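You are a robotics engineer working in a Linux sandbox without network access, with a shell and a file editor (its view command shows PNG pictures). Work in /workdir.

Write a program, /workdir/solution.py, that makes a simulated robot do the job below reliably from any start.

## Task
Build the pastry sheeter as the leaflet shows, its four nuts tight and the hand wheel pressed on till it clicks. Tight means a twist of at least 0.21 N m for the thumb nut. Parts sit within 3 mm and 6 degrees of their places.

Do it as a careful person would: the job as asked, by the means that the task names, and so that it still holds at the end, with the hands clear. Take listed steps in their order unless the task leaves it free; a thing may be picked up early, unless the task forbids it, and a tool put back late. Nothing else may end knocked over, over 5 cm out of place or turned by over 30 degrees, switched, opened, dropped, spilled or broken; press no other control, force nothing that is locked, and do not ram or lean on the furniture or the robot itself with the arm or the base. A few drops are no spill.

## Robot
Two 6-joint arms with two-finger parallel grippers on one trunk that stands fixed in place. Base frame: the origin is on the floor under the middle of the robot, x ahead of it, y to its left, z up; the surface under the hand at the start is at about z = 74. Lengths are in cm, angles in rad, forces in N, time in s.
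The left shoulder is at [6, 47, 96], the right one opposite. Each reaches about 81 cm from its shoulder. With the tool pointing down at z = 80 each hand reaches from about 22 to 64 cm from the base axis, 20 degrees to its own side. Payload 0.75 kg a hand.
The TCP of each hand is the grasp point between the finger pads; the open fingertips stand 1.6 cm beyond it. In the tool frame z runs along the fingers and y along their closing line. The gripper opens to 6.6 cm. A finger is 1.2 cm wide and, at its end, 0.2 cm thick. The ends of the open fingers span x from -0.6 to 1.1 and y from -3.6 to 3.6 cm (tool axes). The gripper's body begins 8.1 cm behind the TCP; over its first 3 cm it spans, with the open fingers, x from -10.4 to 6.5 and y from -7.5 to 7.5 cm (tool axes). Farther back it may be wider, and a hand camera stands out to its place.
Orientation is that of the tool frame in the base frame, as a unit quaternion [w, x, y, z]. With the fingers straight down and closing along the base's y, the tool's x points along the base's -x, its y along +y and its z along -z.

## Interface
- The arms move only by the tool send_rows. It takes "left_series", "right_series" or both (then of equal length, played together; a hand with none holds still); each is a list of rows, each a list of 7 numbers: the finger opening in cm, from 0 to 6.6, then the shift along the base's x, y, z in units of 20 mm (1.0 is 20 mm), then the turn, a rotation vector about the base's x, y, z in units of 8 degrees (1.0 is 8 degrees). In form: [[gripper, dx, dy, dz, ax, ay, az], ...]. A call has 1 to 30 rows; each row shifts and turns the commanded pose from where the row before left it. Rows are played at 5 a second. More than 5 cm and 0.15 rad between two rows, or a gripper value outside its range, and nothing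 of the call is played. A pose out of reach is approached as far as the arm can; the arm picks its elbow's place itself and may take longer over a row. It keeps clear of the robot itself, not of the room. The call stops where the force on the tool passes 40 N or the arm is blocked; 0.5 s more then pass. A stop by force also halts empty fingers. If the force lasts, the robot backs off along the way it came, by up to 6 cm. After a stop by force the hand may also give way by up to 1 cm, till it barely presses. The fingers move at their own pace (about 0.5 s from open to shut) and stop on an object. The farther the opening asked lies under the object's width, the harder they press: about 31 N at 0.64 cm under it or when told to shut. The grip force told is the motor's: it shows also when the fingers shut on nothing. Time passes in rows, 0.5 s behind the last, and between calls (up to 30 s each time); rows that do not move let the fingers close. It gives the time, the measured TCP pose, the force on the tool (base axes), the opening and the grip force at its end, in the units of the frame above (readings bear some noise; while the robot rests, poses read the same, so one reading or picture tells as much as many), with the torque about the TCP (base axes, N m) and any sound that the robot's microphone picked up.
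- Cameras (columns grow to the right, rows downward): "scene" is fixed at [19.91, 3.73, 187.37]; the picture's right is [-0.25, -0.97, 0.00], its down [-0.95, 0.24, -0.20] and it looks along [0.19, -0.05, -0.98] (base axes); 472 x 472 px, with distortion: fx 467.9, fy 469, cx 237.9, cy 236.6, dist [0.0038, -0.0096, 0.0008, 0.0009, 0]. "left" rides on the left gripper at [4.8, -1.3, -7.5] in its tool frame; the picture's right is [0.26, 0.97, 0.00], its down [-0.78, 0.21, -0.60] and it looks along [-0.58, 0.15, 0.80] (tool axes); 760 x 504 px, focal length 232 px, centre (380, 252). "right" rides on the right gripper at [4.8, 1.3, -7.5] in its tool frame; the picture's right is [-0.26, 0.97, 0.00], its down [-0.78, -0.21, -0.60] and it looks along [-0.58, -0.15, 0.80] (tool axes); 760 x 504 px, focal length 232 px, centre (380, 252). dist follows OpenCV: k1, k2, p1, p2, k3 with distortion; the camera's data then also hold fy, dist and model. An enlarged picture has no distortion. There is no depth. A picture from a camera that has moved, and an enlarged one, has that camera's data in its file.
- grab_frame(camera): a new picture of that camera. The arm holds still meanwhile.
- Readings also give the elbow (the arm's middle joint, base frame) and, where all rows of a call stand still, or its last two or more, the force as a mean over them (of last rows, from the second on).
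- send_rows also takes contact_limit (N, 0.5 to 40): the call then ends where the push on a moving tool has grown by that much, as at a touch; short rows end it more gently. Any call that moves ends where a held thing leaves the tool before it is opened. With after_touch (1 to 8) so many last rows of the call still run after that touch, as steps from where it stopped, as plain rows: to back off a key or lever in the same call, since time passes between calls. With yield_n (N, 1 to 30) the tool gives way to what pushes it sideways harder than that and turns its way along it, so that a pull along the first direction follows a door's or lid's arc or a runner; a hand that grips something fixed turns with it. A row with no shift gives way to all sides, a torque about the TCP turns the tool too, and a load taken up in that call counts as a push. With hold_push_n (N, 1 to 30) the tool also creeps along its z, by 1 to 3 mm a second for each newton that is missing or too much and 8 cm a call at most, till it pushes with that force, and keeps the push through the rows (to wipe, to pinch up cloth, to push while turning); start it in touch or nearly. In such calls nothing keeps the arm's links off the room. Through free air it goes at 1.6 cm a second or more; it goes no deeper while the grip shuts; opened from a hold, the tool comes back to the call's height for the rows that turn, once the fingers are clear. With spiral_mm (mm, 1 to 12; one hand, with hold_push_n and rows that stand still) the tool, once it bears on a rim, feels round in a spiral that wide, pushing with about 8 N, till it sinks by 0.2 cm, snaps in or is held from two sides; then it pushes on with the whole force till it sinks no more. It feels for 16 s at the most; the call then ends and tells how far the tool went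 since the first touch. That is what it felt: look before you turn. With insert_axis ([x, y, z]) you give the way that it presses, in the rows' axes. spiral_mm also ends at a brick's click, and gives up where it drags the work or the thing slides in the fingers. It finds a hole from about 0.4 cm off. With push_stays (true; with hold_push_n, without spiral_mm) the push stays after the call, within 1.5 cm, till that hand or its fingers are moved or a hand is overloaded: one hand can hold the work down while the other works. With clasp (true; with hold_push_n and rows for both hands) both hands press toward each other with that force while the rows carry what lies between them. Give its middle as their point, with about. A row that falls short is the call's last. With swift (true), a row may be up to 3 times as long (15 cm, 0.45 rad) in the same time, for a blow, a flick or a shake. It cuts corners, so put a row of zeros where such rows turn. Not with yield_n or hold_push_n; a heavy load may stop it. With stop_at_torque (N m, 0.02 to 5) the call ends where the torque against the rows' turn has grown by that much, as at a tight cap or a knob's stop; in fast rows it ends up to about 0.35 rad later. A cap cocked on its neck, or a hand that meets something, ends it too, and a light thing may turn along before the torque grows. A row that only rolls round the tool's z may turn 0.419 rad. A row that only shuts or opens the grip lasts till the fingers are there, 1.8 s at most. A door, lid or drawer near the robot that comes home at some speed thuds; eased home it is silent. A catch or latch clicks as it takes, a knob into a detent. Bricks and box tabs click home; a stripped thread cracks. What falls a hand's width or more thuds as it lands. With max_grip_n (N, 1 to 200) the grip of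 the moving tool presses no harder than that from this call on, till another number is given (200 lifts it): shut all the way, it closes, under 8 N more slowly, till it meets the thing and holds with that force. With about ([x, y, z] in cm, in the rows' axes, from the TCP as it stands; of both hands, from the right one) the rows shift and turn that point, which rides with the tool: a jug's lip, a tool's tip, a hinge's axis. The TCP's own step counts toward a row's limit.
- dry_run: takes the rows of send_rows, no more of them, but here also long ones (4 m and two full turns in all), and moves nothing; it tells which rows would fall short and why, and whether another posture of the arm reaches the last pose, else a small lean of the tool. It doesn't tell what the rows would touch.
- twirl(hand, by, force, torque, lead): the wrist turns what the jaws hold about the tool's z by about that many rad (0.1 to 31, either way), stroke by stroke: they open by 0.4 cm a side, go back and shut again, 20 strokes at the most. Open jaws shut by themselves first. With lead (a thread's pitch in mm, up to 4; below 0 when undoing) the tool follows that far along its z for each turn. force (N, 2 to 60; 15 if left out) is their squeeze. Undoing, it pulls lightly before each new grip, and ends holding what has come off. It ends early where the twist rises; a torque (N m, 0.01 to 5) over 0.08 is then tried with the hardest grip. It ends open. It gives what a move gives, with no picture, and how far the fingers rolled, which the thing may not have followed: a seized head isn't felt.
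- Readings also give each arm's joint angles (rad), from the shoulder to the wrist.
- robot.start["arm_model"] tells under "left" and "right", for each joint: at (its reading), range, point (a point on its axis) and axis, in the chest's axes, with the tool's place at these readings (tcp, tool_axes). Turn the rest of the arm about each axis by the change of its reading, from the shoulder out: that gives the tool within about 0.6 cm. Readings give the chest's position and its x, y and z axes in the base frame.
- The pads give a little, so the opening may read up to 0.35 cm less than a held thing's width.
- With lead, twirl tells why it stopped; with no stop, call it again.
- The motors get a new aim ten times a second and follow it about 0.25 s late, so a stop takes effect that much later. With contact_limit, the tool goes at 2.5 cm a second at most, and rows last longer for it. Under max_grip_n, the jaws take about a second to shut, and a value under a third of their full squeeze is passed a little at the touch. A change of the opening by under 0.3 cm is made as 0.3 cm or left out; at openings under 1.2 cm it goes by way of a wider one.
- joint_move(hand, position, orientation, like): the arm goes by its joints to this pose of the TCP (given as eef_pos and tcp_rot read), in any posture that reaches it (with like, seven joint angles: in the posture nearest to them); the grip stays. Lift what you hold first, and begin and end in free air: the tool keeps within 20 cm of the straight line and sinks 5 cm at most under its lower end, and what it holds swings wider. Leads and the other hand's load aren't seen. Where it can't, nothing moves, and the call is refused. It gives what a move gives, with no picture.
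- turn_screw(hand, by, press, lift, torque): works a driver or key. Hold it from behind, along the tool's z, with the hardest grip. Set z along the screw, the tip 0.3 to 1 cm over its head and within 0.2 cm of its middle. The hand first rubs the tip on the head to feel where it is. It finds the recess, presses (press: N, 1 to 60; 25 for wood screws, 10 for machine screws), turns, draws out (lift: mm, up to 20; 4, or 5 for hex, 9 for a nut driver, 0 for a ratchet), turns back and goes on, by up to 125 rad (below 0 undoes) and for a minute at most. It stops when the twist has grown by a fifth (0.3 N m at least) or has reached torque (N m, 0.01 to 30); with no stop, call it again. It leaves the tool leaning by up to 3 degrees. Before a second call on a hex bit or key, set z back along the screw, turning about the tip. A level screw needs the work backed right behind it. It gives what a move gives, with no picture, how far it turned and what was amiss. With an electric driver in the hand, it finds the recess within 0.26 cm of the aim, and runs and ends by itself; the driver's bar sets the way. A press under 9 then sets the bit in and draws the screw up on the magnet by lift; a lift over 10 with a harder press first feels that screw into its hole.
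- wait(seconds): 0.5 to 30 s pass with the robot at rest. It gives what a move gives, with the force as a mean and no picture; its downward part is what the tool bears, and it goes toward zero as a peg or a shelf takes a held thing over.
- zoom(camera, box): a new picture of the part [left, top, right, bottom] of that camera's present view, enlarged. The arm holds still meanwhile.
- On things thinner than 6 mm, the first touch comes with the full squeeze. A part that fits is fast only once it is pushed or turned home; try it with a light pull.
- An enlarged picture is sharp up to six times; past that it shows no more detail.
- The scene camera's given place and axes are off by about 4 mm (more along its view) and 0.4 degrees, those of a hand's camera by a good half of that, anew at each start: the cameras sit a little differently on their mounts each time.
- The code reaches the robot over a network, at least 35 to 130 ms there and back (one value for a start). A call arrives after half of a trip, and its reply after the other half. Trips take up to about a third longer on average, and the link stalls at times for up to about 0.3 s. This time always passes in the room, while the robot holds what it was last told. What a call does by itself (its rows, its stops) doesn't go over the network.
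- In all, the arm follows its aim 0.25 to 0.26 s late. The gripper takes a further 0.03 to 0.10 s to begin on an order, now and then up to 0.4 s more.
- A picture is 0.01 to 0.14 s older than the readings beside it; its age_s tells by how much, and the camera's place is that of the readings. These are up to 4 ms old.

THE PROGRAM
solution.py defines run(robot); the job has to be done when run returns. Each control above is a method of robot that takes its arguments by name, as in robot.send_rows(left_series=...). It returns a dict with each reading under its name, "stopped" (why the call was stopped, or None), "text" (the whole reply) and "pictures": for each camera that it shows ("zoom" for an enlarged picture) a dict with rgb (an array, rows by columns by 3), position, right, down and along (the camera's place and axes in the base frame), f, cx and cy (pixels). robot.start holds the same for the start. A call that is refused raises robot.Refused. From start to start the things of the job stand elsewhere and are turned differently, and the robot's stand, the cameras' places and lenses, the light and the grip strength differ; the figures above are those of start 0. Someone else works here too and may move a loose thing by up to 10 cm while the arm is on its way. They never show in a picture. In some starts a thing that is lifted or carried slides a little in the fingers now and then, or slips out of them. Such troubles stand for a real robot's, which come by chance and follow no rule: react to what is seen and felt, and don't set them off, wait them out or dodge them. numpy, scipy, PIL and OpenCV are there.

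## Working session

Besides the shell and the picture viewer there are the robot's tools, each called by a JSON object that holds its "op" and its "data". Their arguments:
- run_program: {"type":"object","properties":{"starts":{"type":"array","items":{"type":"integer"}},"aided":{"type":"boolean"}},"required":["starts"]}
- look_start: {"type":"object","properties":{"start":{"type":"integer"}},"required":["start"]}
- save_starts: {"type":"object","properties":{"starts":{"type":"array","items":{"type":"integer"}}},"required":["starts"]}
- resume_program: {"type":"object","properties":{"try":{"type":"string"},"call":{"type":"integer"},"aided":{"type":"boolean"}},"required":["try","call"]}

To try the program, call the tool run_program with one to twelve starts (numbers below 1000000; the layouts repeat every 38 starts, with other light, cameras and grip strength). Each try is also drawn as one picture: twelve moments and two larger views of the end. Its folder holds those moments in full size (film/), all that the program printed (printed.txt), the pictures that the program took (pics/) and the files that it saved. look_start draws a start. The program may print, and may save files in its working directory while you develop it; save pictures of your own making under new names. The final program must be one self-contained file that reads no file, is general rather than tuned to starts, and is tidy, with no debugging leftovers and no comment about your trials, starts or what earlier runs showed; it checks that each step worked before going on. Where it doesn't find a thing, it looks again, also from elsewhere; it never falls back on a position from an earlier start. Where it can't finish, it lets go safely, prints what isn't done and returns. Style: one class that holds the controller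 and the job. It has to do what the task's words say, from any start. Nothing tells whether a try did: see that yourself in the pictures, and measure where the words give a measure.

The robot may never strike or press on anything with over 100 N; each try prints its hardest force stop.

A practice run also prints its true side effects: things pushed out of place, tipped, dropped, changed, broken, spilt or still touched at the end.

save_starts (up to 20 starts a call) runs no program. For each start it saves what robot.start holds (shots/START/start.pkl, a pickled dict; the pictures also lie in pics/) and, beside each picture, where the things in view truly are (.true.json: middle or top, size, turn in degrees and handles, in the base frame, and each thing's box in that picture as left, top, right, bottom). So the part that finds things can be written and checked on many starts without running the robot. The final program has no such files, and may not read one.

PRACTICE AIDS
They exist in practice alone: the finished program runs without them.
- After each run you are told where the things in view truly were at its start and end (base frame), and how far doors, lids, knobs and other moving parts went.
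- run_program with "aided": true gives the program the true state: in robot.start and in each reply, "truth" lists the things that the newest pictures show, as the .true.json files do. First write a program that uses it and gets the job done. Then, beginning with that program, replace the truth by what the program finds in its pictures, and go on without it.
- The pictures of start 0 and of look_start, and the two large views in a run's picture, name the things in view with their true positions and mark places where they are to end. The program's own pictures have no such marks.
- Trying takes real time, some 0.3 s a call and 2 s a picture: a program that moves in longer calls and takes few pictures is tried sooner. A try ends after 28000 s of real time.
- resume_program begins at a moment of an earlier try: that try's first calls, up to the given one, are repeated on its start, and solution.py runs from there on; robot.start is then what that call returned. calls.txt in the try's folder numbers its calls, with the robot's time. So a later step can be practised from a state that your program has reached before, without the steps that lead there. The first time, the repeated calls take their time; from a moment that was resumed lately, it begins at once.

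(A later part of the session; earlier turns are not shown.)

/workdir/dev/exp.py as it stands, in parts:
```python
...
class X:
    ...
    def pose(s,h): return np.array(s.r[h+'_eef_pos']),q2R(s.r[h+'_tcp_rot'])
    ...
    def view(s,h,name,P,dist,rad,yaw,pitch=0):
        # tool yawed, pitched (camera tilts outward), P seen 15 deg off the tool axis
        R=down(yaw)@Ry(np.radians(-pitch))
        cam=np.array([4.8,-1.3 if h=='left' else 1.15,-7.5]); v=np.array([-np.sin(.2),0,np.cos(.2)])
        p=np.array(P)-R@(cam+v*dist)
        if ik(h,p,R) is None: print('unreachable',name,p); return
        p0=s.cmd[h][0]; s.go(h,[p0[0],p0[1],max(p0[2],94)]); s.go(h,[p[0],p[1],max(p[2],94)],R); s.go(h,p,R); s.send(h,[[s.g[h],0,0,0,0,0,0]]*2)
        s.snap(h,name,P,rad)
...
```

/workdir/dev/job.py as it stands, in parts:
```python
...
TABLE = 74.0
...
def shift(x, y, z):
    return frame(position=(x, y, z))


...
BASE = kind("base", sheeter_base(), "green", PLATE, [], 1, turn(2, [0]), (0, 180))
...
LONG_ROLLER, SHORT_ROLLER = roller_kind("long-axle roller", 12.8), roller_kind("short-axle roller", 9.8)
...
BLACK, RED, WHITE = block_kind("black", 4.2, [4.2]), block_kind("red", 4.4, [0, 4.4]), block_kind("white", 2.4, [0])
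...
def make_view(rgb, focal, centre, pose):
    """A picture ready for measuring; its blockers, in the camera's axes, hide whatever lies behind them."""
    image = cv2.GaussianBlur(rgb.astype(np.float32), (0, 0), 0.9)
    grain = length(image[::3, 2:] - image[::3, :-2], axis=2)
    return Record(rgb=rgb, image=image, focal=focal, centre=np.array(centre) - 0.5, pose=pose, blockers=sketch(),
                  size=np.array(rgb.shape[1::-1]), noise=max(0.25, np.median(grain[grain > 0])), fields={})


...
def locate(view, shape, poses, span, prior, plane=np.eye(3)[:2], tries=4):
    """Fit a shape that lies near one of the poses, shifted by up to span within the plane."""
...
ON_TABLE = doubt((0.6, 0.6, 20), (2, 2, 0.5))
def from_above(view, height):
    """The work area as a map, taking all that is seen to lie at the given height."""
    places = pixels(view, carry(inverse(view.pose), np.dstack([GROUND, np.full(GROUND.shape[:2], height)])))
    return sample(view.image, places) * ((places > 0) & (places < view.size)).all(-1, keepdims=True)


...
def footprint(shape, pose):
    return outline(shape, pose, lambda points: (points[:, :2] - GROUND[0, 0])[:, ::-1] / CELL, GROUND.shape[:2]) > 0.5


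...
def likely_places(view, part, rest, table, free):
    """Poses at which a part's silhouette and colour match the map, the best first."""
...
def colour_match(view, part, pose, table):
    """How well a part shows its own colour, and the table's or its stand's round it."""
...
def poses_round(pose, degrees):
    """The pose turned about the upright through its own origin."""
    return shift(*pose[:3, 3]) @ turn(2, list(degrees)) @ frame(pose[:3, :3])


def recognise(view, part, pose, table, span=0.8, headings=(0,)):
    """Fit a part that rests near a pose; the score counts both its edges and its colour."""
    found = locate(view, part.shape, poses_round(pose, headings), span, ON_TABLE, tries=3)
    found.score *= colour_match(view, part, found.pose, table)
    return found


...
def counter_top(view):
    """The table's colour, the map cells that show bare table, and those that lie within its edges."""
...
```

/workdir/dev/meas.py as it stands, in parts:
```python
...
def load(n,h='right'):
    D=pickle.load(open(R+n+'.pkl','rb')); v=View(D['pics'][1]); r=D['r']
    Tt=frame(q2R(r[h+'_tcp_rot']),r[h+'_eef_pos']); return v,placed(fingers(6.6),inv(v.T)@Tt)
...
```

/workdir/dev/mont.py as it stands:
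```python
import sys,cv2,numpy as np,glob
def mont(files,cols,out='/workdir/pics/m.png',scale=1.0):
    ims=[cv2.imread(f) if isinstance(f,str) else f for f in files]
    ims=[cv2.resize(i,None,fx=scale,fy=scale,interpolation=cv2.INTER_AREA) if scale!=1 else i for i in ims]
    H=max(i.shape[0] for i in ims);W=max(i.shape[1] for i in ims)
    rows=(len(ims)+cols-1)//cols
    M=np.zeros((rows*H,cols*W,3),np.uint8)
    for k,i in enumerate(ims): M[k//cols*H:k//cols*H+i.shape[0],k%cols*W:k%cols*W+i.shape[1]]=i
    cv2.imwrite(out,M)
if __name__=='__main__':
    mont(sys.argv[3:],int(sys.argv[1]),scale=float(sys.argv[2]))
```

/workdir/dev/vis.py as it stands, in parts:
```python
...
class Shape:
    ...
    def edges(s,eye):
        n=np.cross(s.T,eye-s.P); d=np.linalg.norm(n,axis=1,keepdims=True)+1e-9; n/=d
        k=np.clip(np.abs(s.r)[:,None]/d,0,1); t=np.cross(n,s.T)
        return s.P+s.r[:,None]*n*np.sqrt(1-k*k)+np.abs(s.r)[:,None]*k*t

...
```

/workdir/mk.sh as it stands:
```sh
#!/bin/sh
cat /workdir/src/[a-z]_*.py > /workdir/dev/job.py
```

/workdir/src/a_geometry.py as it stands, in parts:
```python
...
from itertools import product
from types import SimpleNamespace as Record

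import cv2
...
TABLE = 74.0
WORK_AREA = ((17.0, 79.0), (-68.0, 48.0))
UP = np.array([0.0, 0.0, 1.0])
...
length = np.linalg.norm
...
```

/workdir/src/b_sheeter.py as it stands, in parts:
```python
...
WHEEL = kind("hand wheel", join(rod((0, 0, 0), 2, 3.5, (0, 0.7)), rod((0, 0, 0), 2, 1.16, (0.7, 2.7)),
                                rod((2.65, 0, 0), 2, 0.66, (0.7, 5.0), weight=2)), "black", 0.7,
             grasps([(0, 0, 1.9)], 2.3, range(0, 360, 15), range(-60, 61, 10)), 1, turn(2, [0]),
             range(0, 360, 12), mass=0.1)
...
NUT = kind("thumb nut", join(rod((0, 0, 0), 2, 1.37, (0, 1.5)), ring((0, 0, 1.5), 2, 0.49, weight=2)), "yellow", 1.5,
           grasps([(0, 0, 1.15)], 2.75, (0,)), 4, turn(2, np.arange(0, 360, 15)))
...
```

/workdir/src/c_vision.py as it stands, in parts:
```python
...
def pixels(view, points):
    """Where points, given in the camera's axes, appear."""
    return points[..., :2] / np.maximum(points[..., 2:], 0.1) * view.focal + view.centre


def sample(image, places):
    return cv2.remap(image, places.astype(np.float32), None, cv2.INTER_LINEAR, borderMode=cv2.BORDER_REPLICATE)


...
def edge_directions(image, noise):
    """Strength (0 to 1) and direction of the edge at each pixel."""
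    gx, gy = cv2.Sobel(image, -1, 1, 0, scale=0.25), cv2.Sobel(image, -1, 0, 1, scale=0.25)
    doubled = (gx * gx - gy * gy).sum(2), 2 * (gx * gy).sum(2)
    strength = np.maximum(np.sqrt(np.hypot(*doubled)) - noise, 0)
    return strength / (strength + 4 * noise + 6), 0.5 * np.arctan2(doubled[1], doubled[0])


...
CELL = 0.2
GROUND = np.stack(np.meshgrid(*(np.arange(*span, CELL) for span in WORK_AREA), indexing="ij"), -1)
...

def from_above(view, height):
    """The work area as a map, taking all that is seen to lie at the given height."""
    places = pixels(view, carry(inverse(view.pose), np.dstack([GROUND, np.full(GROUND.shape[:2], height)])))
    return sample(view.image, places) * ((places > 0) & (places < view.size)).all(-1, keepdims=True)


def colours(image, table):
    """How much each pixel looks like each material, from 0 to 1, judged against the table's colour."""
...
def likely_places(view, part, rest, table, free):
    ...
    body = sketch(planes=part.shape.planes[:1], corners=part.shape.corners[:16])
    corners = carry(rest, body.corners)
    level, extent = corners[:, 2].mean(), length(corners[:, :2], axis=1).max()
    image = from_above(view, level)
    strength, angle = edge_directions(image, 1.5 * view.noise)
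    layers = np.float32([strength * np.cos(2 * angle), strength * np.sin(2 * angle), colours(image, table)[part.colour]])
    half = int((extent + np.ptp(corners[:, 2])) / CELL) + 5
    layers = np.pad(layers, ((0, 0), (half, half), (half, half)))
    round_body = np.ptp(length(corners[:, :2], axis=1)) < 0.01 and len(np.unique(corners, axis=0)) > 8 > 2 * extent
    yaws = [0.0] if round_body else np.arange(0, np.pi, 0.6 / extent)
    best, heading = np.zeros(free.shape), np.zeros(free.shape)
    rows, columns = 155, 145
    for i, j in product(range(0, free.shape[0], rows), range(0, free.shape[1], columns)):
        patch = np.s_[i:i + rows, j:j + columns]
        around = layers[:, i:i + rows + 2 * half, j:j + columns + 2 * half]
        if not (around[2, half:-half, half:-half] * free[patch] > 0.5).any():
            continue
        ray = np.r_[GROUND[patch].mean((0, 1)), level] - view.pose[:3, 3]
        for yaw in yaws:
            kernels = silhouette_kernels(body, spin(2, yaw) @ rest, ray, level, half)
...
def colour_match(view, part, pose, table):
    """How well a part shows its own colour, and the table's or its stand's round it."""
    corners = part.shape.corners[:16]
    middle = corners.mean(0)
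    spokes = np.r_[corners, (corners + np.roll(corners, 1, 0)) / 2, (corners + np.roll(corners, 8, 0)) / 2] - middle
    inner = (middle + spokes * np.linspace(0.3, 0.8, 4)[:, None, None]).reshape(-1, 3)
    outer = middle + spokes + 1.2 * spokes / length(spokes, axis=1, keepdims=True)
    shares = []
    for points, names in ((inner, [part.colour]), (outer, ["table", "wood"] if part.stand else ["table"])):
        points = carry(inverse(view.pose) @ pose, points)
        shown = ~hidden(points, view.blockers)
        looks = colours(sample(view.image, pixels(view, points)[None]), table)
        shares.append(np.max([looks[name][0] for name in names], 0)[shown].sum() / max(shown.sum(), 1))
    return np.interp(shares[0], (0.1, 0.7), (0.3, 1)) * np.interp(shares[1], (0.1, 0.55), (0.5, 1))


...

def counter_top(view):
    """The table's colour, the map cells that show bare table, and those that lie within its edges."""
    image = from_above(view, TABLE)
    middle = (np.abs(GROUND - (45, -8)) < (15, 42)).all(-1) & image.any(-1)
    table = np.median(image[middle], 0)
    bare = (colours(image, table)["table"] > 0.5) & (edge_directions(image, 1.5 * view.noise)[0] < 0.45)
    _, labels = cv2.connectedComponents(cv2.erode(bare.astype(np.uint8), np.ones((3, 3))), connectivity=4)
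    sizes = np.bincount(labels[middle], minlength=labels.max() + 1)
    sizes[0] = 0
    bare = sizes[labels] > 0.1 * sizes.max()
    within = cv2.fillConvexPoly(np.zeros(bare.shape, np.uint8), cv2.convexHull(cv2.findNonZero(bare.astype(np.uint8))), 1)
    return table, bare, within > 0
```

```bash
cd /workdir && cat src/d_motion.py solution.py dev/tfind.py
```

```text
class Sheeter:
    """The controller of both arms and the job that they do."""

    def __init__(self, robot):
        self.robot, self.reading = robot, robot.start
        self.hands = [self.new_hand(side) for side in SHOULDER]
        self.base, self.parts, self.stands, self.bare = None, [], [], None
        self.scene_error = np.eye(4)

    def new_hand(self, side):
        hand = Record(side=side, offsets=np.zeros(6), skew=np.eye(4), aim=None, opening=WIDEST,
                      trim=np.zeros((2, 6)), part=None, grasp=None)
        hand.mount = inverse(tool_at(side, self.joints(hand))) @ camera_pose(self.reading["pictures"][side])
        return hand

    # ------------------------------------------------------------ moving

    def joints(self, hand):
        """The joint angles, made finer by the other readings."""
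        side, reading = hand.side, self.reading
        rough = np.delete(reading[side + "_joint angles"], 2) * JOINT_SIGNS[side]
        trials = rough + 1e-5 * np.eye(7, 6, -1)
        elbow, _, tool = arm_frames(side, trials)
        rotation = Rotation.from_quat(np.roll(reading[side + "_tcp_rot"], -1)).as_matrix()
        misfit = np.c_[(tool[:, :3, 3] - reading[side + "_eef_pos"]) / 0.012,
                       (elbow[:, :3, 3] - reading[side + "_elbow"]) / 0.015,
                       (tool[:, :3, :3] - rotation).reshape(7, 9) / 0.0012, (trials - rough) / 0.0008]
        return rough - np.linalg.lstsq((misfit[1:] - misfit[0]).T / 1e-5, misfit[0], rcond=None)[0]

    def tool(self, hand):
        """Where the tool truly is."""
        return tool_at(hand.side, self.joints(hand) + hand.offsets)

    def posture(self, hand, tool, limit=FULL_STRETCH + 0.4):
        return joints_for(hand.side, tool, limit)[0] - hand.offsets

    def width(self, hand):
        return self.reading[hand.side + "_grip_width"]

    def send(self, hand, aims, **options):
        """Command the joint angles, one row each.  A stop raises RuntimeError."""
        for first in range(0, len(aims), 30):
            batch = np.array([hand.aim, *aims[first:first + 30]])
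            tools = tool_at(hand.side, batch)
            steps = [step_between(a, b) for a, b in zip(tools, tools[1:])]
            rows = [np.r_[hand.opening, step[3:] / 2, np.degrees(step[:3]) / 8].tolist() for step in steps]
            self.reading = self.robot.send_rows(**{hand.side + "_series": rows}, **options)
            hand.aim = batch[-1]
            if self.reading["stopped"]:
                hand.aim = self.joints(hand)
                raise RuntimeError(self.reading["stopped"])

    def set_jaws(self, hand, opening):
        if opening != hand.opening:
            hand.opening = float(min(opening, WIDEST))
            self.send(hand, [hand.aim] * 2)

    def follow(self, hand, postures, pace=4.0, learn=False, **options):
        """Go through the postures at pace cm a row, leading each joint's command by its friction."""
        here = self.joints(hand)
        lead, aims, sense = hand.aim - here, [hand.aim], np.zeros(6)
        for goal in postures:
            moving = np.abs(goal - here) * JOINT_LEVERS > 0.012
            sense = np.where(moving, np.sign(goal - here), sense)
            middle, half = joint_play(hand.side, goal, hand.part.kind.mass if hand.part else 0.0)
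            lead = np.where(moving, middle + sense * half + np.where(sense > 0, *hand.trim), lead)
            fine = np.linspace(aims[-1], goal + lead, 41)
            tools = tool_at(hand.side, fine)
            change = np.abs(fine[1] - fine[0])
            effort = np.maximum.reduce([
                length(np.diff(tools[:, :3, 3], axis=0), axis=1) / pace,
                length(np.diff(tools[:, :3, :3], axis=0), axis=(1, 2)) / np.sqrt(2) / min(0.14, pace / 8),
                change[1:3].max() / np.interp(fine[1:, 2], (0.6, 1.0, 1.4), (0.02, 0.05, 0.15)),
                np.full(40, change.max() / 0.2 + 1e-9)])
            spent = np.r_[0, np.cumsum(effort)]
            shares = np.interp(np.linspace(0, spent[-1], int(spent[-1]) + 2)[1:], spent, np.linspace(0, 1, 41))
            aims += list(fine[0] + np.outer(shares, fine[-1] - fine[0]))
            here = goal
        self.send(hand, aims[1:] + [aims[-1]], **options)
        if learn:
            error = here - self.joints(hand)
            hand.trim = np.clip(hand.trim + 0.8 * error * [sense > 0, sense < 0], -0.02, 0.02)

    def slide(self, hand, goal, pace=1.0, learn=False, **options):
        """Move the tool in a straight line."""
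        start = self.tool(hand)
        step = step_between(start, goal)
        count = int(max(length(step[3:]) / pace, length(step[:3]) / 0.1)) + 1
        tools = np.array([nudged(start, step * k / count) for k in range(1, count + 1)])
        self.follow(hand, self.posture(hand, tools), pace * 2.5, learn, **options)

    def settle(self, hand, goal, tolerance=0.05, pace=0.8):
        """Slide to a pose in free air and correct until the readings agree."""
        for _ in range(5):
            distance, angle = apart(self.tool(hand), goal)
            if distance < tolerance and angle < 6 * tolerance:
                break
            self.slide(hand, goal, pace, learn=True)

    def world(self, hand=None, skip=None):
        """All that stands in the way of a hand."""
        things = [(part.kind.shape, part.pose) for part in self.parts if part is not skip and not self.holder(part)]
        things += self.stands + ([] if self.base is None else [(BASE.shape, self.base)])
        things += [(self.hand_shape(other), self.tool(other)) for other in self.hands if hand and other is not hand]
        return join(sketch(), *(moved(*thing) for thing in things))

    def holder(self, part):
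        return next((hand for hand in self.hands if hand.part is part), None)

    def hand_shape(self, hand):
        shape = gripper(round(max(hand.opening, self.width(hand)), 1))
        return join(shape, moved(hand.part.kind.shape, inverse(hand.grasp.pose))) if hand.part else shape

    def travel(self, hand, goal, margin=2.0):
        """Go to a tool pose by the lowest way that keeps clear of everything."""
        start, shape, world = self.tool(hand), self.hand_shape(hand), self.world(hand)
        ends = [self.joints(hand), self.posture(hand, goal)]
        wanted = 0.9 * clearance(shape, np.array([start, goal]), world, margin).min()
        best = None
        for level in (0, 84, 88, 92, 96, 100, 105, 112):
            over = [self.posture(hand, lifted(tool, level - tool[2, 3]), 57.5) if level > tool[2, 3] else end
                    for tool, end in zip((start, goal), ends)]
            route = [ends[0], *over, ends[1]]
            path = np.concatenate([np.linspace(a, b, int((np.abs(b - a) * JOINT_LEVERS).sum() / 2.5) + 2)
                                   for a, b in zip(route, route[1:])])
            tools = tool_at(hand.side, path + hand.offsets)
            gap = min(clearance(shape, tools[k:k + 6], world, margin).min() for k in range(0, len(tools), 6))
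            if best is None or gap > best[0] + 0.05:
                best = gap, route
            if gap >= wanted:
                break
        route = best[1]
        self.follow(hand, [b for a, b in zip(route, route[1:]) if b is not a], 3.5 if hand.part else 4.5)

    def parking(self, hand):
        inward = -np.sign(SHOULDER[hand.side][1])
        return shift(*SHOULDER[hand.side]) @ turn(2, 80 * inward) @ shift(24, 0, 5) @ FINGERS_DOWN

    def park(self, hand):
        """Fold the arm over the robot's own platform, out of the way and out of the picture."""
        if apart(self.tool(hand), self.parking(hand))[0] > 6:
            self.travel(hand, self.parking(hand), 3.0)

    def wake(self):
        """Make the commanded poses known, then park both arms."""
        for hand in self.hands:
            tool = self.tool(hand)
            tool[2, 3] = max(tool[2, 3], 103.0)
            hand.aim = self.posture(hand, tool, 55.0)
            tool = tool_at(hand.side, hand.aim)
            quaternion = np.roll(Rotation.from_matrix(tool[:3, :3]).as_quat(), 1)
            self.reading = self.robot.joint_move(hand=hand.side, position=tool[:3, 3].tolist(),
                                                 orientation=quaternion.tolist())
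        for hand in self.hands:
            self.park(hand)

    # ------------------------------------------------------------ looking

    def zoom(self, camera, centre, half):
        """An enlarged picture round a pixel; half is half its height, and it is kept inside the picture."""
        size = np.array(self.robot.start["pictures"][camera]["rgb"].shape[1::-1])
        half = size / size[1] * min(half, size[1] / 2)
        centre = np.clip(centre, half, size - half)
        box_corners = np.rint(np.r_[centre - half, centre + half]).astype(int).tolist()
        return self.robot.zoom(camera=camera, box=box_corners)["pictures"]["zoom"]

    def lens(self, camera):
        picture = self.robot.start["pictures"][camera]
        return Record(focal=picture["f"], centre=np.array([picture["cx"], picture["cy"]]),
                      size=np.array(picture["rgb"].shape[1::-1]))

    def scene_view(self):
        """The work area as one picture, put together from enlarged pieces."""
        whole = self.robot.grab_frame(camera="scene")["pictures"]["scene"]
        lens, pose = self.lens("scene"), camera_pose(whole)
        grid = np.array(list(product(*(np.linspace(*span, 30) for span in WORK_AREA), (TABLE,))))
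        places = pixels(lens, carry(inverse(pose), grid))
        places = places[((places > 0) & (places < lens.size)).all(1)]
        coarse = cv2.resize(whole["rgb"], None, fx=3, fy=3).astype(np.float32)
        canvas = coarse.copy()
        third = lens.size[1] / 3
        for cell in np.unique(places // third, axis=0):
            piece = self.zoom("scene", (cell + 0.5) * third, third / 2 + 4)
            scale = 3 * lens.focal / piece["f"]
            offset = 3 * lens.centre - 0.5 - scale * (np.array([piece["cx"], piece["cy"]]) - 0.5)
            warp = np.c_[scale * np.eye(2), offset], canvas.shape[1::-1]
            fine = cv2.warpAffine(piece["rgb"].astype(np.float32), *warp)
            covered = cv2.warpAffine(np.ones(piece["rgb"].shape[:2], np.float32), *warp) > 0.999
            canvas[covered] = fine[covered] * np.median((coarse[covered] + 1) / (fine[covered] + 1), 0)
        return make_view(canvas, 3 * lens.focal, 3 * lens.centre, self.scene_error @ pose)

    def hand_view(self, hand, points=None, margin=1.5):
        """A picture from a hand's camera, enlarged to the points if any are given."""
        lens = self.lens(hand.side)
        centre, half = lens.centre, lens.size[1]
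        if points is not None:
            local = carry(inverse(self.tool(hand) @ hand.mount @ hand.skew), points)
            pad = margin * lens.focal / np.maximum(local[:, 2:], 3)
            low, high = (np.clip(pixels(lens, local) + sign * pad, 0, lens.size) for sign in (-1, 1))
            centre = (low.min(0) + high.max(0)) / 2
            half = max(90, *((high.max(0) - low.min(0)) / 2 * lens.size[1] / lens.size))
        picture = self.zoom(hand.side, centre, half)
        joints = joints_for(hand.side, camera_pose(picture) @ inverse(hand.mount), 60.5)[0]
        tool = tool_at(hand.side, joints + hand.offsets)
        view = make_view(picture["rgb"], picture["f"], (picture["cx"], picture["cy"]),
                         tool @ hand.mount @ hand.skew)
        view.hand, view.joints, view.tool = hand, joints, tool
        return view

    def aimed_at(self, view, part=None):
        """The view with everything but the given part, or the base, standing in the way."""
        things = [(other.kind.shape, other.pose) for other in self.parts if other is not part and not self.holder(other)]
        if part is not None:
            things.append((BASE.shape, self.base))
        for hand in self.hands:
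            fingers = gripper(round(self.width(hand), 1))
            if hand is view.hand:
                fingers = sketch(planes=fingers.planes[-4:] - (0, 0, 0, 0.15), bounds=fingers.bounds[-4:])
            things.append((fingers, self.tool(hand)))
            if hand.part and hand.part is not part:
                things.append((hand.part.kind.shape, self.tool(hand) @ inverse(hand.grasp.pose)))
        view.blockers = join(*(moved(shape, inverse(view.pose) @ pose) for shape, pose in things))
        return view
import sys,pickle; sys.path.insert(0,'/workdir/dev')
from job import *
def run(robot):
    s=Sheeter(robot); s.wake(); v=s.scene_view()
    pickle.dump((v.rgb,v.focal,v.centre+.5,v.pose),open('scene.pkl','wb')); cv2.imwrite('scene.png',v.rgb[:,:,::-1])
import sys,pickle,time,json,glob; sys.path.insert(0,'/workdir/dev')
from job import *
from mont import mont
np.set_printoptions(precision=1,suppress=True,linewidth=200)
def draw(view,items):
    im=np.ascontiguousarray(view.rgb[:,:,::-1].clip(0,255).astype(np.uint8))
    for shape,T in items:
        for p in visible_edges(view,shape,T).places: cv2.circle(im,(int(round(p[0]*8)),int(round(p[1]*8))),5,(255,0,255),-1,cv2.LINE_AA,3)
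    return im
if __name__=='__main__':
  ims=[]
  for f in sorted(glob.glob('runs/012_start*/scene.pkl')):
    s=int(f.split('start')[1].split('/')[0]); t=time.time()
    v=make_view(*pickle.load(open(f,'rb'))); table,bare,free=counter_top(v); f0=free.copy()
    out=[]; items=[]
    tr=json.load(open(f'shots/{s}/pics/000_scene.true.json'))['things']
    for k in KINDS:
        F=find(v,k,shift(0,0,TABLE+k.rest),k.count+1,table,free); 
        for i,x in enumerate(F):
            e=min(length(np.array(t['centre'][:2])-x.pose[:2,3]) for t in tr)
            if i<k.count: free[footprint(k.shape,x.pose)]=False; items.append((k.shape,x.pose)); v.blockers=join(v.blockers,moved(k.shape,inverse(v.pose)@x.pose))
            out.append(('%s %.2f/%.1f' if i<k.count else '(%s %.2f/%.0f)')%(k.name[:3] if i==0 else '',x.score,e))
        if len(F)<k.count: out.append('MISSING '+k.name)
        if k is BASE: out.append('yaw %.0f/%.0f'%(np.degrees(np.arctan2(*F[0].pose[1::-1,0])),tr[0]['yaw']))
    print(s,'%.1fs'%(time.time()-t),'n%.1f'%v.noise,' '.join(out))
    v.blockers=sketch(); v.image=draw(v,items).astype(np.float32); im=from_above(v,74); im[~f0]*=.4; im[bare]*=(.8,1,.8); ims.append(im[::-1,::-1].astype(np.uint8))
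  mont(ims,3)
```

```bash
cd /workdir && ./mk.sh && cat > /tmp/dbg.py <<'E'
import sys,pickle,time,json,glob; sys.path.insert(0,'/workdir/dev')
from job import *
np.set_printoptions(precision=2,suppress=True,linewidth=200)
for f in sorted(glob.glob('runs/012_start*/scene.pkl')):
    s=int(f.split('start')[1].split('/')[0])
    v=make_view(*pickle.load(open(f,'rb'))); table,bare,free=counter_top(v)
    tr=json.load(open(f'shots/{s}/pics/000_scene.true.json'))['things']
    P=likely_places(v,BASE,shift(0,0,TABLE),table,free)
    print(s,table,free.mean().round(2),len(P),tr[0]['centre'],[p[:2,3] for p in P[:3]])
    for p in P[:2]:
        x=locate(v,BASE.shape,poses_round(p,BASE.headings),1.2,ON_TABLE,tries=3)
        print('   ',round(x.score,2),round(colour_match(v,BASE,x.pose,table),2),free[footprint(BASE.shape,x.pose)].mean().round(2))
E
python /tmp/dbg.py
```

```text
0 [120.92 118.1  121.96] 0.86 22 [46.4, 2.0, 81.1] [array([46.4,  1.8]), array([48.4, -0.4]), array([48.6,  3.8])]
    0.56 1.0 1.0
    0.18 1.0 1.0
1 [137.44 125.01 119.53] 0.4 20 [47.0, -12.5, 81.1] [array([ 49.2, -13.2]), array([48. , -9.4]), array([47., -6.])]
    0.21 1.0 0.5
    0.57 0.95 0.41
10 [113.97 116.07 121.13] 0.75 33 [48.7, -3.2, 81.1] [array([48. , -4.6]), array([50. , -2.2]), array([49.4, -6.8])]
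    0.68 1.0 1.0
    0.17 1.0 1.0
13 [159.51 158.35 163.7 ] 0.74 36 [42.6, -8.3, 81.1] [array([42.6, -9.2]), array([ 44.6, -11. ]), array([ 40.8, -11. ])]
    0.68 1.0 1.0
    0.22 1.0 1.0
3 [147.01 144.97 145.3 ] 0.73 45 [42.0, 2.5, 81.1] [array([42.6,  5.2]), array([44.2,  2.8]), array([ 47. , -28.4])]
    0.57 1.0 1.0
    0.17 1.0 1.0
4 [124.55 114.81 110.37] 0.72 37 [49.6, -11.5, 81.1] [array([ 50.6, -11.8]), array([ 48.4, -10. ]), array([ 46.8, -12.2])]
    0.66 1.0 1.0
    0.21 1.0 1.0
6 [118.33 109.29 104.46] 0.94 38 [42.0, 2.5, 81.1] [array([41.4,  2.8]), array([41.4,  6.8]), array([43.4,  4.8])]
    0.56 1.0 1.0
    0.15 1.0 1.0
9 [149.51 145.14 147.7 ] 0.69 31 [51.5, -15.0, 81.1] [array([ 51.2, -15.4]), array([ 49.6, -17.6]), array([ 55.2, -15.6])]
    0.67 1.0 1.0
    0.21 1.0 1.0
```

```bash
cd /workdir && cat > /tmp/dbg.py <<'E'
import sys,pickle,time,json,glob; sys.path.insert(0,'/workdir/dev')
from job import *
from mont import mont
ims=[]
for s in (1,6):
    v=make_view(*pickle.load(open(f'runs/012_start{s}/scene.pkl','rb'))); table,bare,free=counter_top(v)
    im=from_above(v,74)[...,::-1].copy(); im[~free]*=.6; im[bare]*=(.8,1,.8); ims.append(im[::-1,::-1].clip(0,255).astype(np.uint8))
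cv2.imwrite('pics/m.png',np.hstack(ims))
E
python /tmp/dbg.py
```

```text
(no output)
```

View /workdir/pics/m.png

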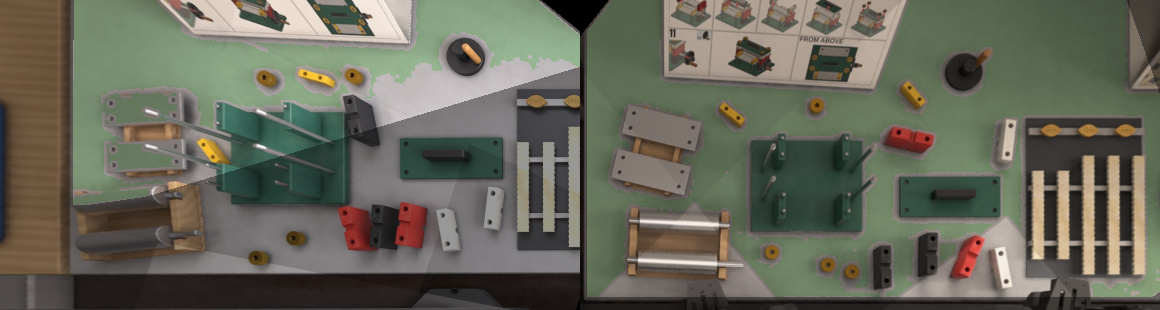

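```bash
cd /workdir && python - <<'E'
import re
p='src/c_vision.py'; s=open(p).read()
a=s.index('def counter_top')
s=s[:a]+'''def counter_top(view):
    """Maps of the table's colour, of the cells that show bare table, and of those within its edges."""
    image = from_above(view, TABLE)
    middle = (np.abs(GROUND - (45, -8)) < (15, 42)).all(-1) & image.any(-1)
    typical = np.median(image[middle], 0) if middle.any() else np.full(3, 128.0)
    smooth = (colours(image, typical)["steel"] > 0.5) & (edge_directions(image, 1.5 * view.noise)[0] < 0.45)
    _, labels = cv2.connectedComponents(cv2.erode(smooth.astype(np.uint8), np.ones((3, 3))), connectivity=4)
    sizes = np.bincount(labels[middle], minlength=labels.max() + 1)
    sizes[0] = 0
    bare = sizes[labels] > 0.15 * sizes.max()
    known = np.float32(np.dstack([image, np.ones(bare.shape)]) * bare[..., None])
    spread = cv2.GaussianBlur(known, (0, 0), 10) + 0.05 * cv2.GaussianBlur(known, (0, 0), 40) + 1e-4 * np.r_[typical, 1]
    within = np.zeros(bare.shape, np.uint8)
    if bare.any():
        cv2.fillConvexPoly(within, cv2.convexHull(cv2.findNonZero(bare.astype(np.uint8))), 1)
    return np.float32(spread[..., :3] / spread[..., 3:]), bare, within > 0
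'''
s=s.replace('''        looks = colours(sample(view.image, pixels(view, points)[None]), table)''','''        looks = colours(sample(view.image, pixels(view, points)[None]), table[cell_of(pose)])''')
s=s.replace('''def from_above(''','''def cell_of(pose):
    return tuple(np.clip((pose[:2, 3] - GROUND[0, 0]) / CELL, 0, np.subtract(GROUND.shape[:2], 1)).astype(int))


def from_above(''')
s=s.replace('''    round_body = np.ptp(length(corners[:, :2], axis=1)) < 0.01 and len(np.unique(corners, axis=0)) > 8 > 2 * extent
    yaws = [0.0] if round_body else np.arange(0, np.pi, 0.6 / extent)
''','''    yaws = [0.0] if part in (NUT, WHEEL) else np.arange(0, np.pi, 0.6 / extent)
''')
open(p,'w').write(s)
p='src/b_sheeter.py'; s=open(p).read()
open(p,'w').write(s)
p='src/a_geometry.py'; s=open(p).read()
s=s.replace('from types import SimpleNamespace as Record\n','from types import SimpleNamespace as Record\n')
open(p,'w').write(s)
E
sed -i 's/\[0.0\] if part in (NUT, WHEEL) else/[0.0] if part is NUT or part is WHEEL else/' src/c_vision.py; ./mk.sh; python dev/tfind.py
```

```text
0 13.8s n2.1 bas 0.56/0.3 yaw -90/-90 bri 0.63/0.2 dou 0.77/0.2  0.68/0.2 ( 0.44/14) lon 0.45/1.4 ( 0.32/0) sho 0.41/0.3 ( 0.30/13) han 0.62/10.9 red 0.71/0.4  0.68/0.4 bla 0.76/0.3  0.72/0.3 ( 0.38/15) whi 0.70/0.3  0.68/0.5 ( 0.38/11) dou 0.78/0.3  0.78/0.2 ( 0.39/12) thu 0.76/0.3  0.73/6.6  0.73/0.3  0.72/5.4 ( 0.31/14)
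1 14.0s n1.3 bas 0.43/1.4 yaw -90/-90 bri 0.76/1.1 dou 0.70/1.7  0.60/1.9 ( 0.34/6) lon 0.26/7.4 sho 0.28/10.4 han 0.66/19.5 ( 0.33/4) red 0.81/1.0  0.73/1.2 bla 0.77/1.3  0.77/1.0 whi 0.40/14.6  0.38/10.4 ( 0.37/14) dou 0.82/1.5  0.81/1.8 ( 0.30/3) thu 0.73/6.9  0.68/6.2  0.64/1.2  0.36/19.6
10 12.9s n1.1 bas 0.68/1.5 yaw -93/-93 bri 0.75/1.6 dou 0.79/1.3  0.77/1.4 ( 0.42/4) lon 0.54/0.7 ( 0.39/2) sho 0.53/1.4 ( 0.27/12) han 0.68/12.8 ( 0.34/2) red 0.76/1.6  0.74/1.6 bla 0.81/1.6  0.74/1.5 ( 0.28/21) whi 0.76/1.6  0.40/5.6 ( 0.37/14) dou 0.86/1.6  0.83/1.6 ( 0.25/21) thu 0.73/5.3  0.71/17.2  0.70/1.5  0.69/1.5 ( 0.41/28)
13 12.8s n1.3 bas 0.68/0.8 yaw -87/-87 bri 0.73/0.7 dou 0.81/0.6  0.76/0.7 ( 0.45/9) lon 0.50/0.7 ( 0.39/1) sho 0.58/1.0 ( 0.35/12) han 0.69/12.6 ( 0.31/0) red 0.77/0.7  0.75/0.7 bla 0.76/0.7  0.71/0.7 ( 0.30/21) whi 0.46/11.6  0.40/20.7 ( 0.34/19) dou 0.83/0.7  0.81/0.7 ( 0.49/13) thu 0.83/6.5  0.83/0.7  0.76/14.4  0.73/0.8 ( 0.27/28)
3 13.3s n1.9 bas 0.57/0.8 yaw -90/-90 bri 0.72/1.1 dou 0.67/2.4  0.63/2.7 lon 0.31/15.5 ( 0.28/7) sho 0.28/10.0 ( 0.27/7) han 0.62/11.2 ( 0.28/2) red 0.76/1.3  0.70/1.1 bla 0.76/1.4  0.71/2.0 whi 0.79/1.3  0.75/1.6 ( 0.35/10) dou 0.81/2.0  0.80/2.7 ( 0.42/6) thu 0.67/5.6  0.66/3.0  0.64/8.0  0.33/19.2 ( 0.31/26)
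4 13.7s n1.6 bas 0.66/0.9 yaw -176/-176 bri 0.65/0.9 dou 0.80/1.0  0.78/1.0 ( 0.47/8) lon 0.27/11.3 sho 0.26/6.9 han 0.61/11.2 ( 0.28/15) red 0.81/1.0  0.74/1.0 bla 0.75/0.9  0.73/1.0 ( 0.39/10) whi 0.77/1.0  0.68/1.2 ( 0.50/16) dou 0.86/1.1  0.78/1.2 ( 0.47/15) thu 0.85/6.8  0.83/9.3  0.78/0.9  0.73/1.1 ( 0.33/17)
6 12.5s n1.7 bas 0.56/0.6 yaw -90/-90 bri 0.64/0.7 dou 0.77/0.5  0.71/0.5 ( 0.40/9) lon 0.52/1.8 ( 0.36/18) sho 0.34/7.3 ( 0.29/19) han 0.61/10.5 red 0.75/0.5  0.72/0.5 bla 0.69/0.5  0.67/0.6 ( 0.26/10) whi 0.78/0.6  0.41/3.6 ( 0.38/9) dou 0.79/0.7  0.74/0.6 ( 0.39/9) thu 0.68/0.6  0.67/10.6  0.65/0.6  0.63/6.0 ( 0.26/16)
9 13.4s n1.6 bas 0.67/0.7 yaw -3/-3 bri 0.72/0.4 dou 0.86/0.7  0.84/0.7 ( 0.39/11) lon 0.58/0.9 ( 0.30/0) sho 0.46/0.5 ( 0.31/5) han 0.66/10.0 ( 0.35/22) red 0.77/0.7  0.77/0.8 bla 0.79/1.0  0.78/1.0 ( 0.29/25) whi 0.50/0.7  0.46/13.7 dou 0.88/0.6  0.85/0.7 thu 0.76/0.6  0.76/8.3  0.75/6.9  0.74/0.7
```

```bash
cd /workdir && python -c "
import json
for t in json.load(open('shots/4/pics/000_scene.true.json'))['things'][:16]: print({k:v for k,v in t.items() if k!='box'})
" | cut -c1-170; cat > /tmp/dbg.py <<'E'
import sys,pickle,time,json,glob; sys.path.insert(0,'/workdir/dev')
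from job import *
from tfind import draw
ims=[]
for s in (1,3,4,13):
    v=make_view(*pickle.load(open(f'runs/012_start{s}/scene.pkl','rb'))); table,bare,free=counter_top(v)
    im=from_above(v,77)[...,::-1].copy(); im[~free]*=.6;  ims.append(im[::-1,::-1].clip(0,255).astype(np.uint8)[60:])
cv2.imwrite('pics/m.png',np.vstack([np.hstack(ims[:2]),np.hstack(ims[2:])]))
E
python /tmp/dbg.py
```

```text
{'name': 'sheeter base', 'centre': [49.6, -11.5, 81.1], 'size': [22.0, 18.0, 14.3], 'yaw': -176.0, 'tilt': 0, 'foot_top_z': [74.0, 88.3]}
{'name': 'black bearing block', 'centre': [33.4, -25.6, 76.1], 'size': [2.0, 8.0, 4.2], 'yaw': -69.0, 'tilt': 0, 'foot_top_z': [74.0, 78.2]}
{'name': 'black bearing block', 'centre': [30.6, -31.8, 76.1], 'size': [2.0, 8.0, 4.2], 'yaw': -80.0, 'tilt': 0, 'foot_top_z': [74.0, 78.2]}
{'name': 'red bearing block', 'centre': [34.5, -38.1, 76.2], 'size': [2.0, 8.0, 4.4], 'yaw': -123.0, 'tilt': 0, 'foot_top_z': [74.0, 78.4]}
{'name': 'red bearing block', 'centre': [31.3, -46.2, 76.2], 'size': [2.0, 8.0, 4.4], 'yaw': 100.0, 'tilt': 0, 'foot_top_z': [74.0, 78.4]}
{'name': 'white bearing block', 'centre': [33.5, -52.4, 75.2], 'size': [2.0, 8.0, 2.4], 'yaw': -77.0, 'tilt': 0, 'foot_top_z': [74.0, 76.4]}
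{'name': 'white bearing block', 'centre': [55.7, -45.2, 75.2], 'size': [2.0, 8.0, 2.4], 'yaw': -82.0, 'tilt': 0, 'foot_top_z': [74.0, 76.4]}
{'name': 'long-axle roller', 'centre': [32.5, 16.2, 77.0], 'size': [4.0, 4.0, 22.6], 'yaw': -172.0, 'tilt': 90, 'foot_top_z': [74.6, 79.3]}
{'name': 'short-axle roller', 'centre': [39.8, 18.8, 77.0], 'size': [4.0, 4.0, 19.6], 'yaw': -172.0, 'tilt': 90, 'foot_top_z': [74.6, 79.3]}
{'name': 'steel dough bed', 'centre': [51.9, 10.6, 75.4], 'size': [14.8, 5.8, 0.5], 'yaw': -99.0, 'tilt': 0, 'foot_top_z': [75.2, 75.7]}
{'name': 'yellow dough guide', 'centre': [59.2, -25.8, 74.9], 'size': [1.4, 5.4, 1.8], 'yaw': 37.0, 'tilt': 0, 'foot_top_z': [74.0, 75.8]}
{'name': 'steel dough bed', 'centre': [60.8, 9.2, 75.4], 'size': [14.8, 5.8, 0.5], 'yaw': -99.0, 'tilt': 0, 'foot_top_z': [75.2, 75.7]}
{'name': 'yellow dough guide', 'centre': [63.4, -32.8, 74.9], 'size': [1.4, 5.4, 1.8], 'yaw': 161.0, 'tilt': 0, 'foot_top_z': [74.0, 75.8]}
{'name': 'bridge plate', 'centre': [45.5, -40.0, 75.5], 'size': [20.0, 8.0, 3.0], 'yaw': -90.0, 'tilt': 0, 'foot_top_z': [74.0, 77.0]}
{'name': 'thumb nut', 'centre': [32.3, -2.7, 74.7], 'size': [2.8, 2.8, 1.5], 'yaw': -32.0, 'tilt': 0, 'foot_top_z': [74.0, 75.5]}
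{'name': 'thumb nut', 'centre': [46.5, -25.2, 74.7], 'size': [2.8, 2.8, 1.5], 'yaw': 177.0, 'tilt': 0, 'foot_top_z': [74.0, 75.5]}
```

View /workdir/pics/m.png

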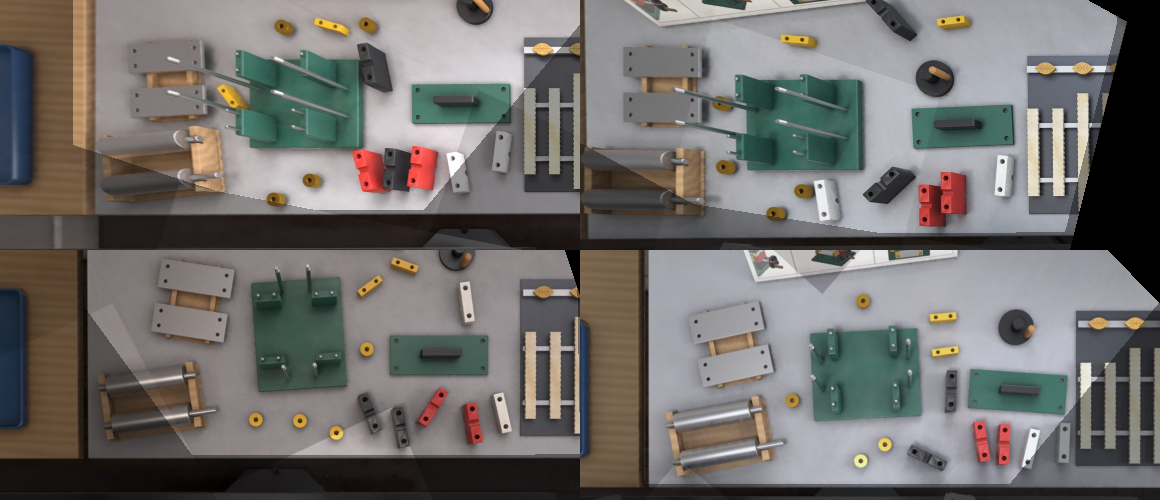

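```bash
cd /workdir && python - <<'E'
p='src/c_vision.py'; s=open(p).read()
a=s.index('    within = np.zeros(bare.shape')
s=s[:a]+'''    return np.float32(spread[..., :3] / spread[..., 3:]), bare
'''
s=s.replace('''"""Maps of the table's colour, of the cells that show bare table, and of those within its edges."""''','''"""Maps of the table's colour and of the cells that show bare table."""''')
open(p,'w').write(s)
p='src/a_geometry.py'; s=open(p).read()
s=s.replace('((17.0, 79.0), (-68.0, 48.0))','((17.0, 79.0), (-66.0, 54.0))')
open(p,'w').write(s)
p='src/c_vision.py'; s=open(p).read()
s=s.replace('rows, columns = 155, 145','rows, columns = 155, 150')
open(p,'w').write(s)
p='dev/tfind.py'; s=open(p).read()
s=s.replace('table,bare,free=counter_top(v);','table,bare=counter_top(v); free=np.ones(bare.shape,bool);')
open(p,'w').write(s)
E
./mk.sh; python dev/tfind.py
```

```text
0 13.1s n2.1 bas 0.56/0.3 yaw -90/-90 bri 0.63/0.2 dou 0.77/0.2  0.68/0.2 ( 0.44/14) lon 0.45/1.4 ( 0.32/0) sho 0.41/0.3 ( 0.30/13) han 0.62/10.9 ( 0.29/29) red 0.71/0.4  0.68/0.4 bla 0.76/0.3  0.72/0.3 ( 0.42/9) whi 0.70/0.3  0.68/0.5 ( 0.44/7) dou 0.78/0.3  0.78/0.2 ( 0.39/12) thu 0.76/0.3  0.73/6.6  0.73/0.3  0.72/5.4 ( 0.31/14)
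1 15.8s n1.3 bas 0.43/1.4 yaw -90/-90 bri 0.76/1.1 dou 0.70/1.7  0.60/1.9 ( 0.44/11) lon 0.63/3.2 ( 0.36/11) sho 0.37/10.0 ( 0.30/8) han 0.66/19.5 ( 0.33/4) red 0.81/1.0  0.73/1.2 bla 0.77/1.3  0.77/1.0 ( 0.28/12) whi 0.76/1.1  0.71/1.2 ( 0.48/15) dou 0.82/1.5  0.81/1.8 ( 0.29/7) thu 0.73/6.9  0.68/6.2  0.65/1.2  0.36/19.6
10 15.5s n1.1 bas 0.68/1.5 yaw -93/-93 bri 0.75/1.6 dou 0.79/1.3  0.77/1.4 ( 0.43/8) lon 0.54/0.7 ( 0.36/18) sho 0.37/17.8 ( 0.32/1) han 0.68/12.8 ( 0.28/8) red 0.76/1.6  0.74/1.6 bla 0.81/1.6  0.74/1.5 whi 0.77/1.6  0.76/1.6 ( 0.43/5) dou 0.86/1.6  0.83/1.6 ( 0.34/13) thu 0.73/5.3  0.71/17.2  0.70/1.5  0.69/1.5 ( 0.41/28)
13 14.7s n1.3 bas 0.68/0.8 yaw -87/-87 bri 0.73/0.7 dou 0.81/0.6  0.76/0.7 ( 0.52/9) lon 0.50/0.7 ( 0.39/1) sho 0.58/1.0 ( 0.35/12) han 0.69/12.6 ( 0.27/13) red 0.77/0.7  0.75/0.7 bla 0.76/0.7  0.71/0.7 ( 0.42/8) whi 0.71/0.7  0.71/0.7 ( 0.46/12) dou 0.83/0.7  0.81/0.7 ( 0.49/13) thu 0.83/6.5  0.83/0.7  0.76/14.4  0.73/0.8 ( 0.30/12)
3 15.3s n1.9 bas 0.57/0.8 yaw -90/-90 bri 0.72/1.1 dou 0.67/2.4  0.63/2.7 ( 0.46/10) lon 0.59/3.9 ( 0.31/16) sho 0.31/7.6 ( 0.28/16) han 0.62/11.2 ( 0.38/20) red 0.76/1.3  0.71/1.1 bla 0.76/1.4  0.71/2.0 ( 0.53/19) whi 0.79/1.3  0.75/1.6 ( 0.42/5) dou 0.81/2.0  0.80/2.7 ( 0.42/6) thu 0.67/5.6  0.66/3.0  0.64/2.5  0.64/8.0 ( 0.33/19)
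4 16.2s n1.6 bas 0.66/0.9 yaw -176/-176 bri 0.65/0.9 dou 0.80/1.0  0.78/1.0 ( 0.47/8) lon 0.46/1.5 ( 0.34/1) sho 0.45/0.9 ( 0.29/12) han 0.61/11.2 red 0.81/1.0  0.74/1.0 bla 0.75/0.9  0.73/1.0 ( 0.38/10) whi 0.77/1.0  0.68/1.2 ( 0.50/16) dou 0.86/1.1  0.78/1.2 ( 0.47/15) thu 0.85/6.8  0.83/9.3  0.78/0.9  0.73/1.1 ( 0.33/17)
6 12.6s n1.7 bas 0.56/0.6 yaw -90/-90 bri 0.64/0.7 dou 0.77/0.5  0.71/0.5 ( 0.40/9) lon 0.52/1.8 ( 0.35/18) sho 0.29/23.4 ( 0.28/8) han 0.61/10.5 ( 0.29/16) red 0.75/0.5  0.72/0.5 bla 0.69/0.5  0.67/0.6 ( 0.26/10) whi 0.68/0.8  0.41/3.6 ( 0.37/8) dou 0.79/0.7  0.74/0.6 ( 0.33/10) thu 0.68/0.6  0.67/10.6  0.65/0.6  0.63/6.0 ( 0.26/16)
9 14.0s n1.6 bas 0.67/0.7 yaw -3/-3 bri 0.72/0.4 dou 0.86/0.7  0.84/0.7 ( 0.57/13) lon 0.58/0.9 ( 0.30/0) sho 0.46/0.5 ( 0.33/13) han 0.66/10.0 ( 0.28/3) red 0.77/0.7  0.77/0.8 bla 0.79/1.0  0.78/1.0 ( 0.35/8) whi 0.50/0.7  0.46/13.7 ( 0.45/8) dou 0.88/0.6  0.85/0.7 ( 0.26/6) thu 0.76/0.6  0.76/8.3  0.75/6.9  0.74/0.7
```

```bash
cd /workdir && cat > /tmp/dbg.py <<'E'
import sys,pickle,time,json,glob; sys.path.insert(0,'/workdir/dev')
from job import *
np.set_printoptions(precision=2,suppress=True,linewidth=200)
for f in sorted(glob.glob('runs/012_start*/scene.pkl')):
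    s=int(f.split('start')[1].split('/')[0])
    v=make_view(*pickle.load(open(f,'rb'))); table,bare=counter_top(v); free=np.ones(bare.shape,bool)
    tr=json.load(open(f'shots/{s}/pics/000_scene.true.json'))['things']
    for k,key in ((SHORT_ROLLER,'roller'),(WHITE,'white')):
      P=likely_places(v,k,shift(0,0,TABLE+k.rest),table,free); out=[]
      for t in tr:
        if key in t['name']:
            d=[length(p[:2,3]-t['centre'][:2]) for p in P]; i=int(np.argmin(d)); x=recognise(v,k,P[i],table,1.2,k.headings)
            out.append('rank %d/%d d %.1f sc %.2f cm %.2f'%(i,len(P),d[i],x.score,colour_match(v,k,x.pose,table)))
      print(s,key,out)
E
python /tmp/dbg.py
```

```text
0 roller ['rank 2/364 d 1.4 sc 0.40 cm 1.00', 'rank 3/364 d 1.4 sc 0.41 cm 1.00']
0 white ['rank 0/308 d 0.5 sc 0.70 cm 1.00', 'rank 7/308 d 1.3 sc 0.68 cm 1.00']
1 roller ['rank 278/300 d 3.8 sc 0.23 cm 0.71', 'rank 34/300 d 3.0 sc 0.38 cm 1.00']
1 white ['rank 0/263 d 1.1 sc 0.71 cm 1.00', 'rank 1/263 d 1.0 sc 0.76 cm 1.00']
10 roller ['rank 2/407 d 1.0 sc 0.51 cm 1.00', 'rank 9/407 d 1.4 sc 0.53 cm 1.00']
10 white ['rank 8/306 d 1.4 sc 0.76 cm 1.00', 'rank 1/306 d 2.6 sc 0.77 cm 1.00']
13 roller ['rank 1/348 d 0.9 sc 0.59 cm 1.00', 'rank 2/348 d 0.8 sc 0.58 cm 1.00']
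13 white ['rank 3/346 d 1.1 sc 0.71 cm 1.00', 'rank 0/346 d 1.3 sc 0.71 cm 1.00']
3 roller ['rank 231/323 d 3.7 sc 0.18 cm 1.00', 'rank 148/323 d 3.9 sc 0.21 cm 1.00']
3 white ['rank 0/309 d 1.5 sc 0.79 cm 1.00', 'rank 1/309 d 2.2 sc 0.75 cm 1.00']
4 roller ['rank 1/285 d 1.7 sc 0.44 cm 1.00', 'rank 5/285 d 2.4 sc 0.45 cm 1.00']
4 white ['rank 5/286 d 1.1 sc 0.77 cm 1.00', 'rank 2/286 d 1.0 sc 0.68 cm 1.00']
6 roller ['rank 0/368 d 1.9 sc 0.52 cm 1.00', 'rank 17/368 d 1.9 sc 0.37 cm 1.00']
6 white ['rank 3/359 d 1.0 sc 0.68 cm 1.00', 'rank 19/359 d 0.7 sc 0.78 cm 1.00']
9 roller ['rank 3/320 d 1.0 sc 0.54 cm 1.00', 'rank 4/320 d 0.5 sc 0.46 cm 1.00']
9 white ['rank 18/288 d 0.6 sc 0.50 cm 0.60', 'rank 13/288 d 0.5 sc 0.37 cm 0.45']
```

```bash
cd /workdir && cat > /tmp/dbg.py <<'E'
import sys,pickle,time,json,glob; sys.path.insert(0,'/workdir/dev')
from job import *
ims=[]
for s,y0,y1 in ((9,-66,-16),(3,4,54),(1,4,54)):
    v=make_view(*pickle.load(open(f'runs/012_start{s}/scene.pkl','rb'))); table,bare=counter_top(v)
    im=from_above(v,76); c=colours(im,table)
    sl=np.s_[10:230,int((y0+66)*5):int((y1+66)*5)]
    a=im[...,::-1][sl][::-1,::-1]; b=(np.dstack([c['white'],c['steel']*.3,c['wood']])*255)[sl][::-1,::-1]
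    ims.append(np.vstack([a,b]).clip(0,255).astype(np.uint8))
cv2.imwrite('pics/m.png',cv2.resize(np.hstack(ims),None,fx=1.4,fy=1.4))
E
python /tmp/dbg.py
```

```text
(no output)
```

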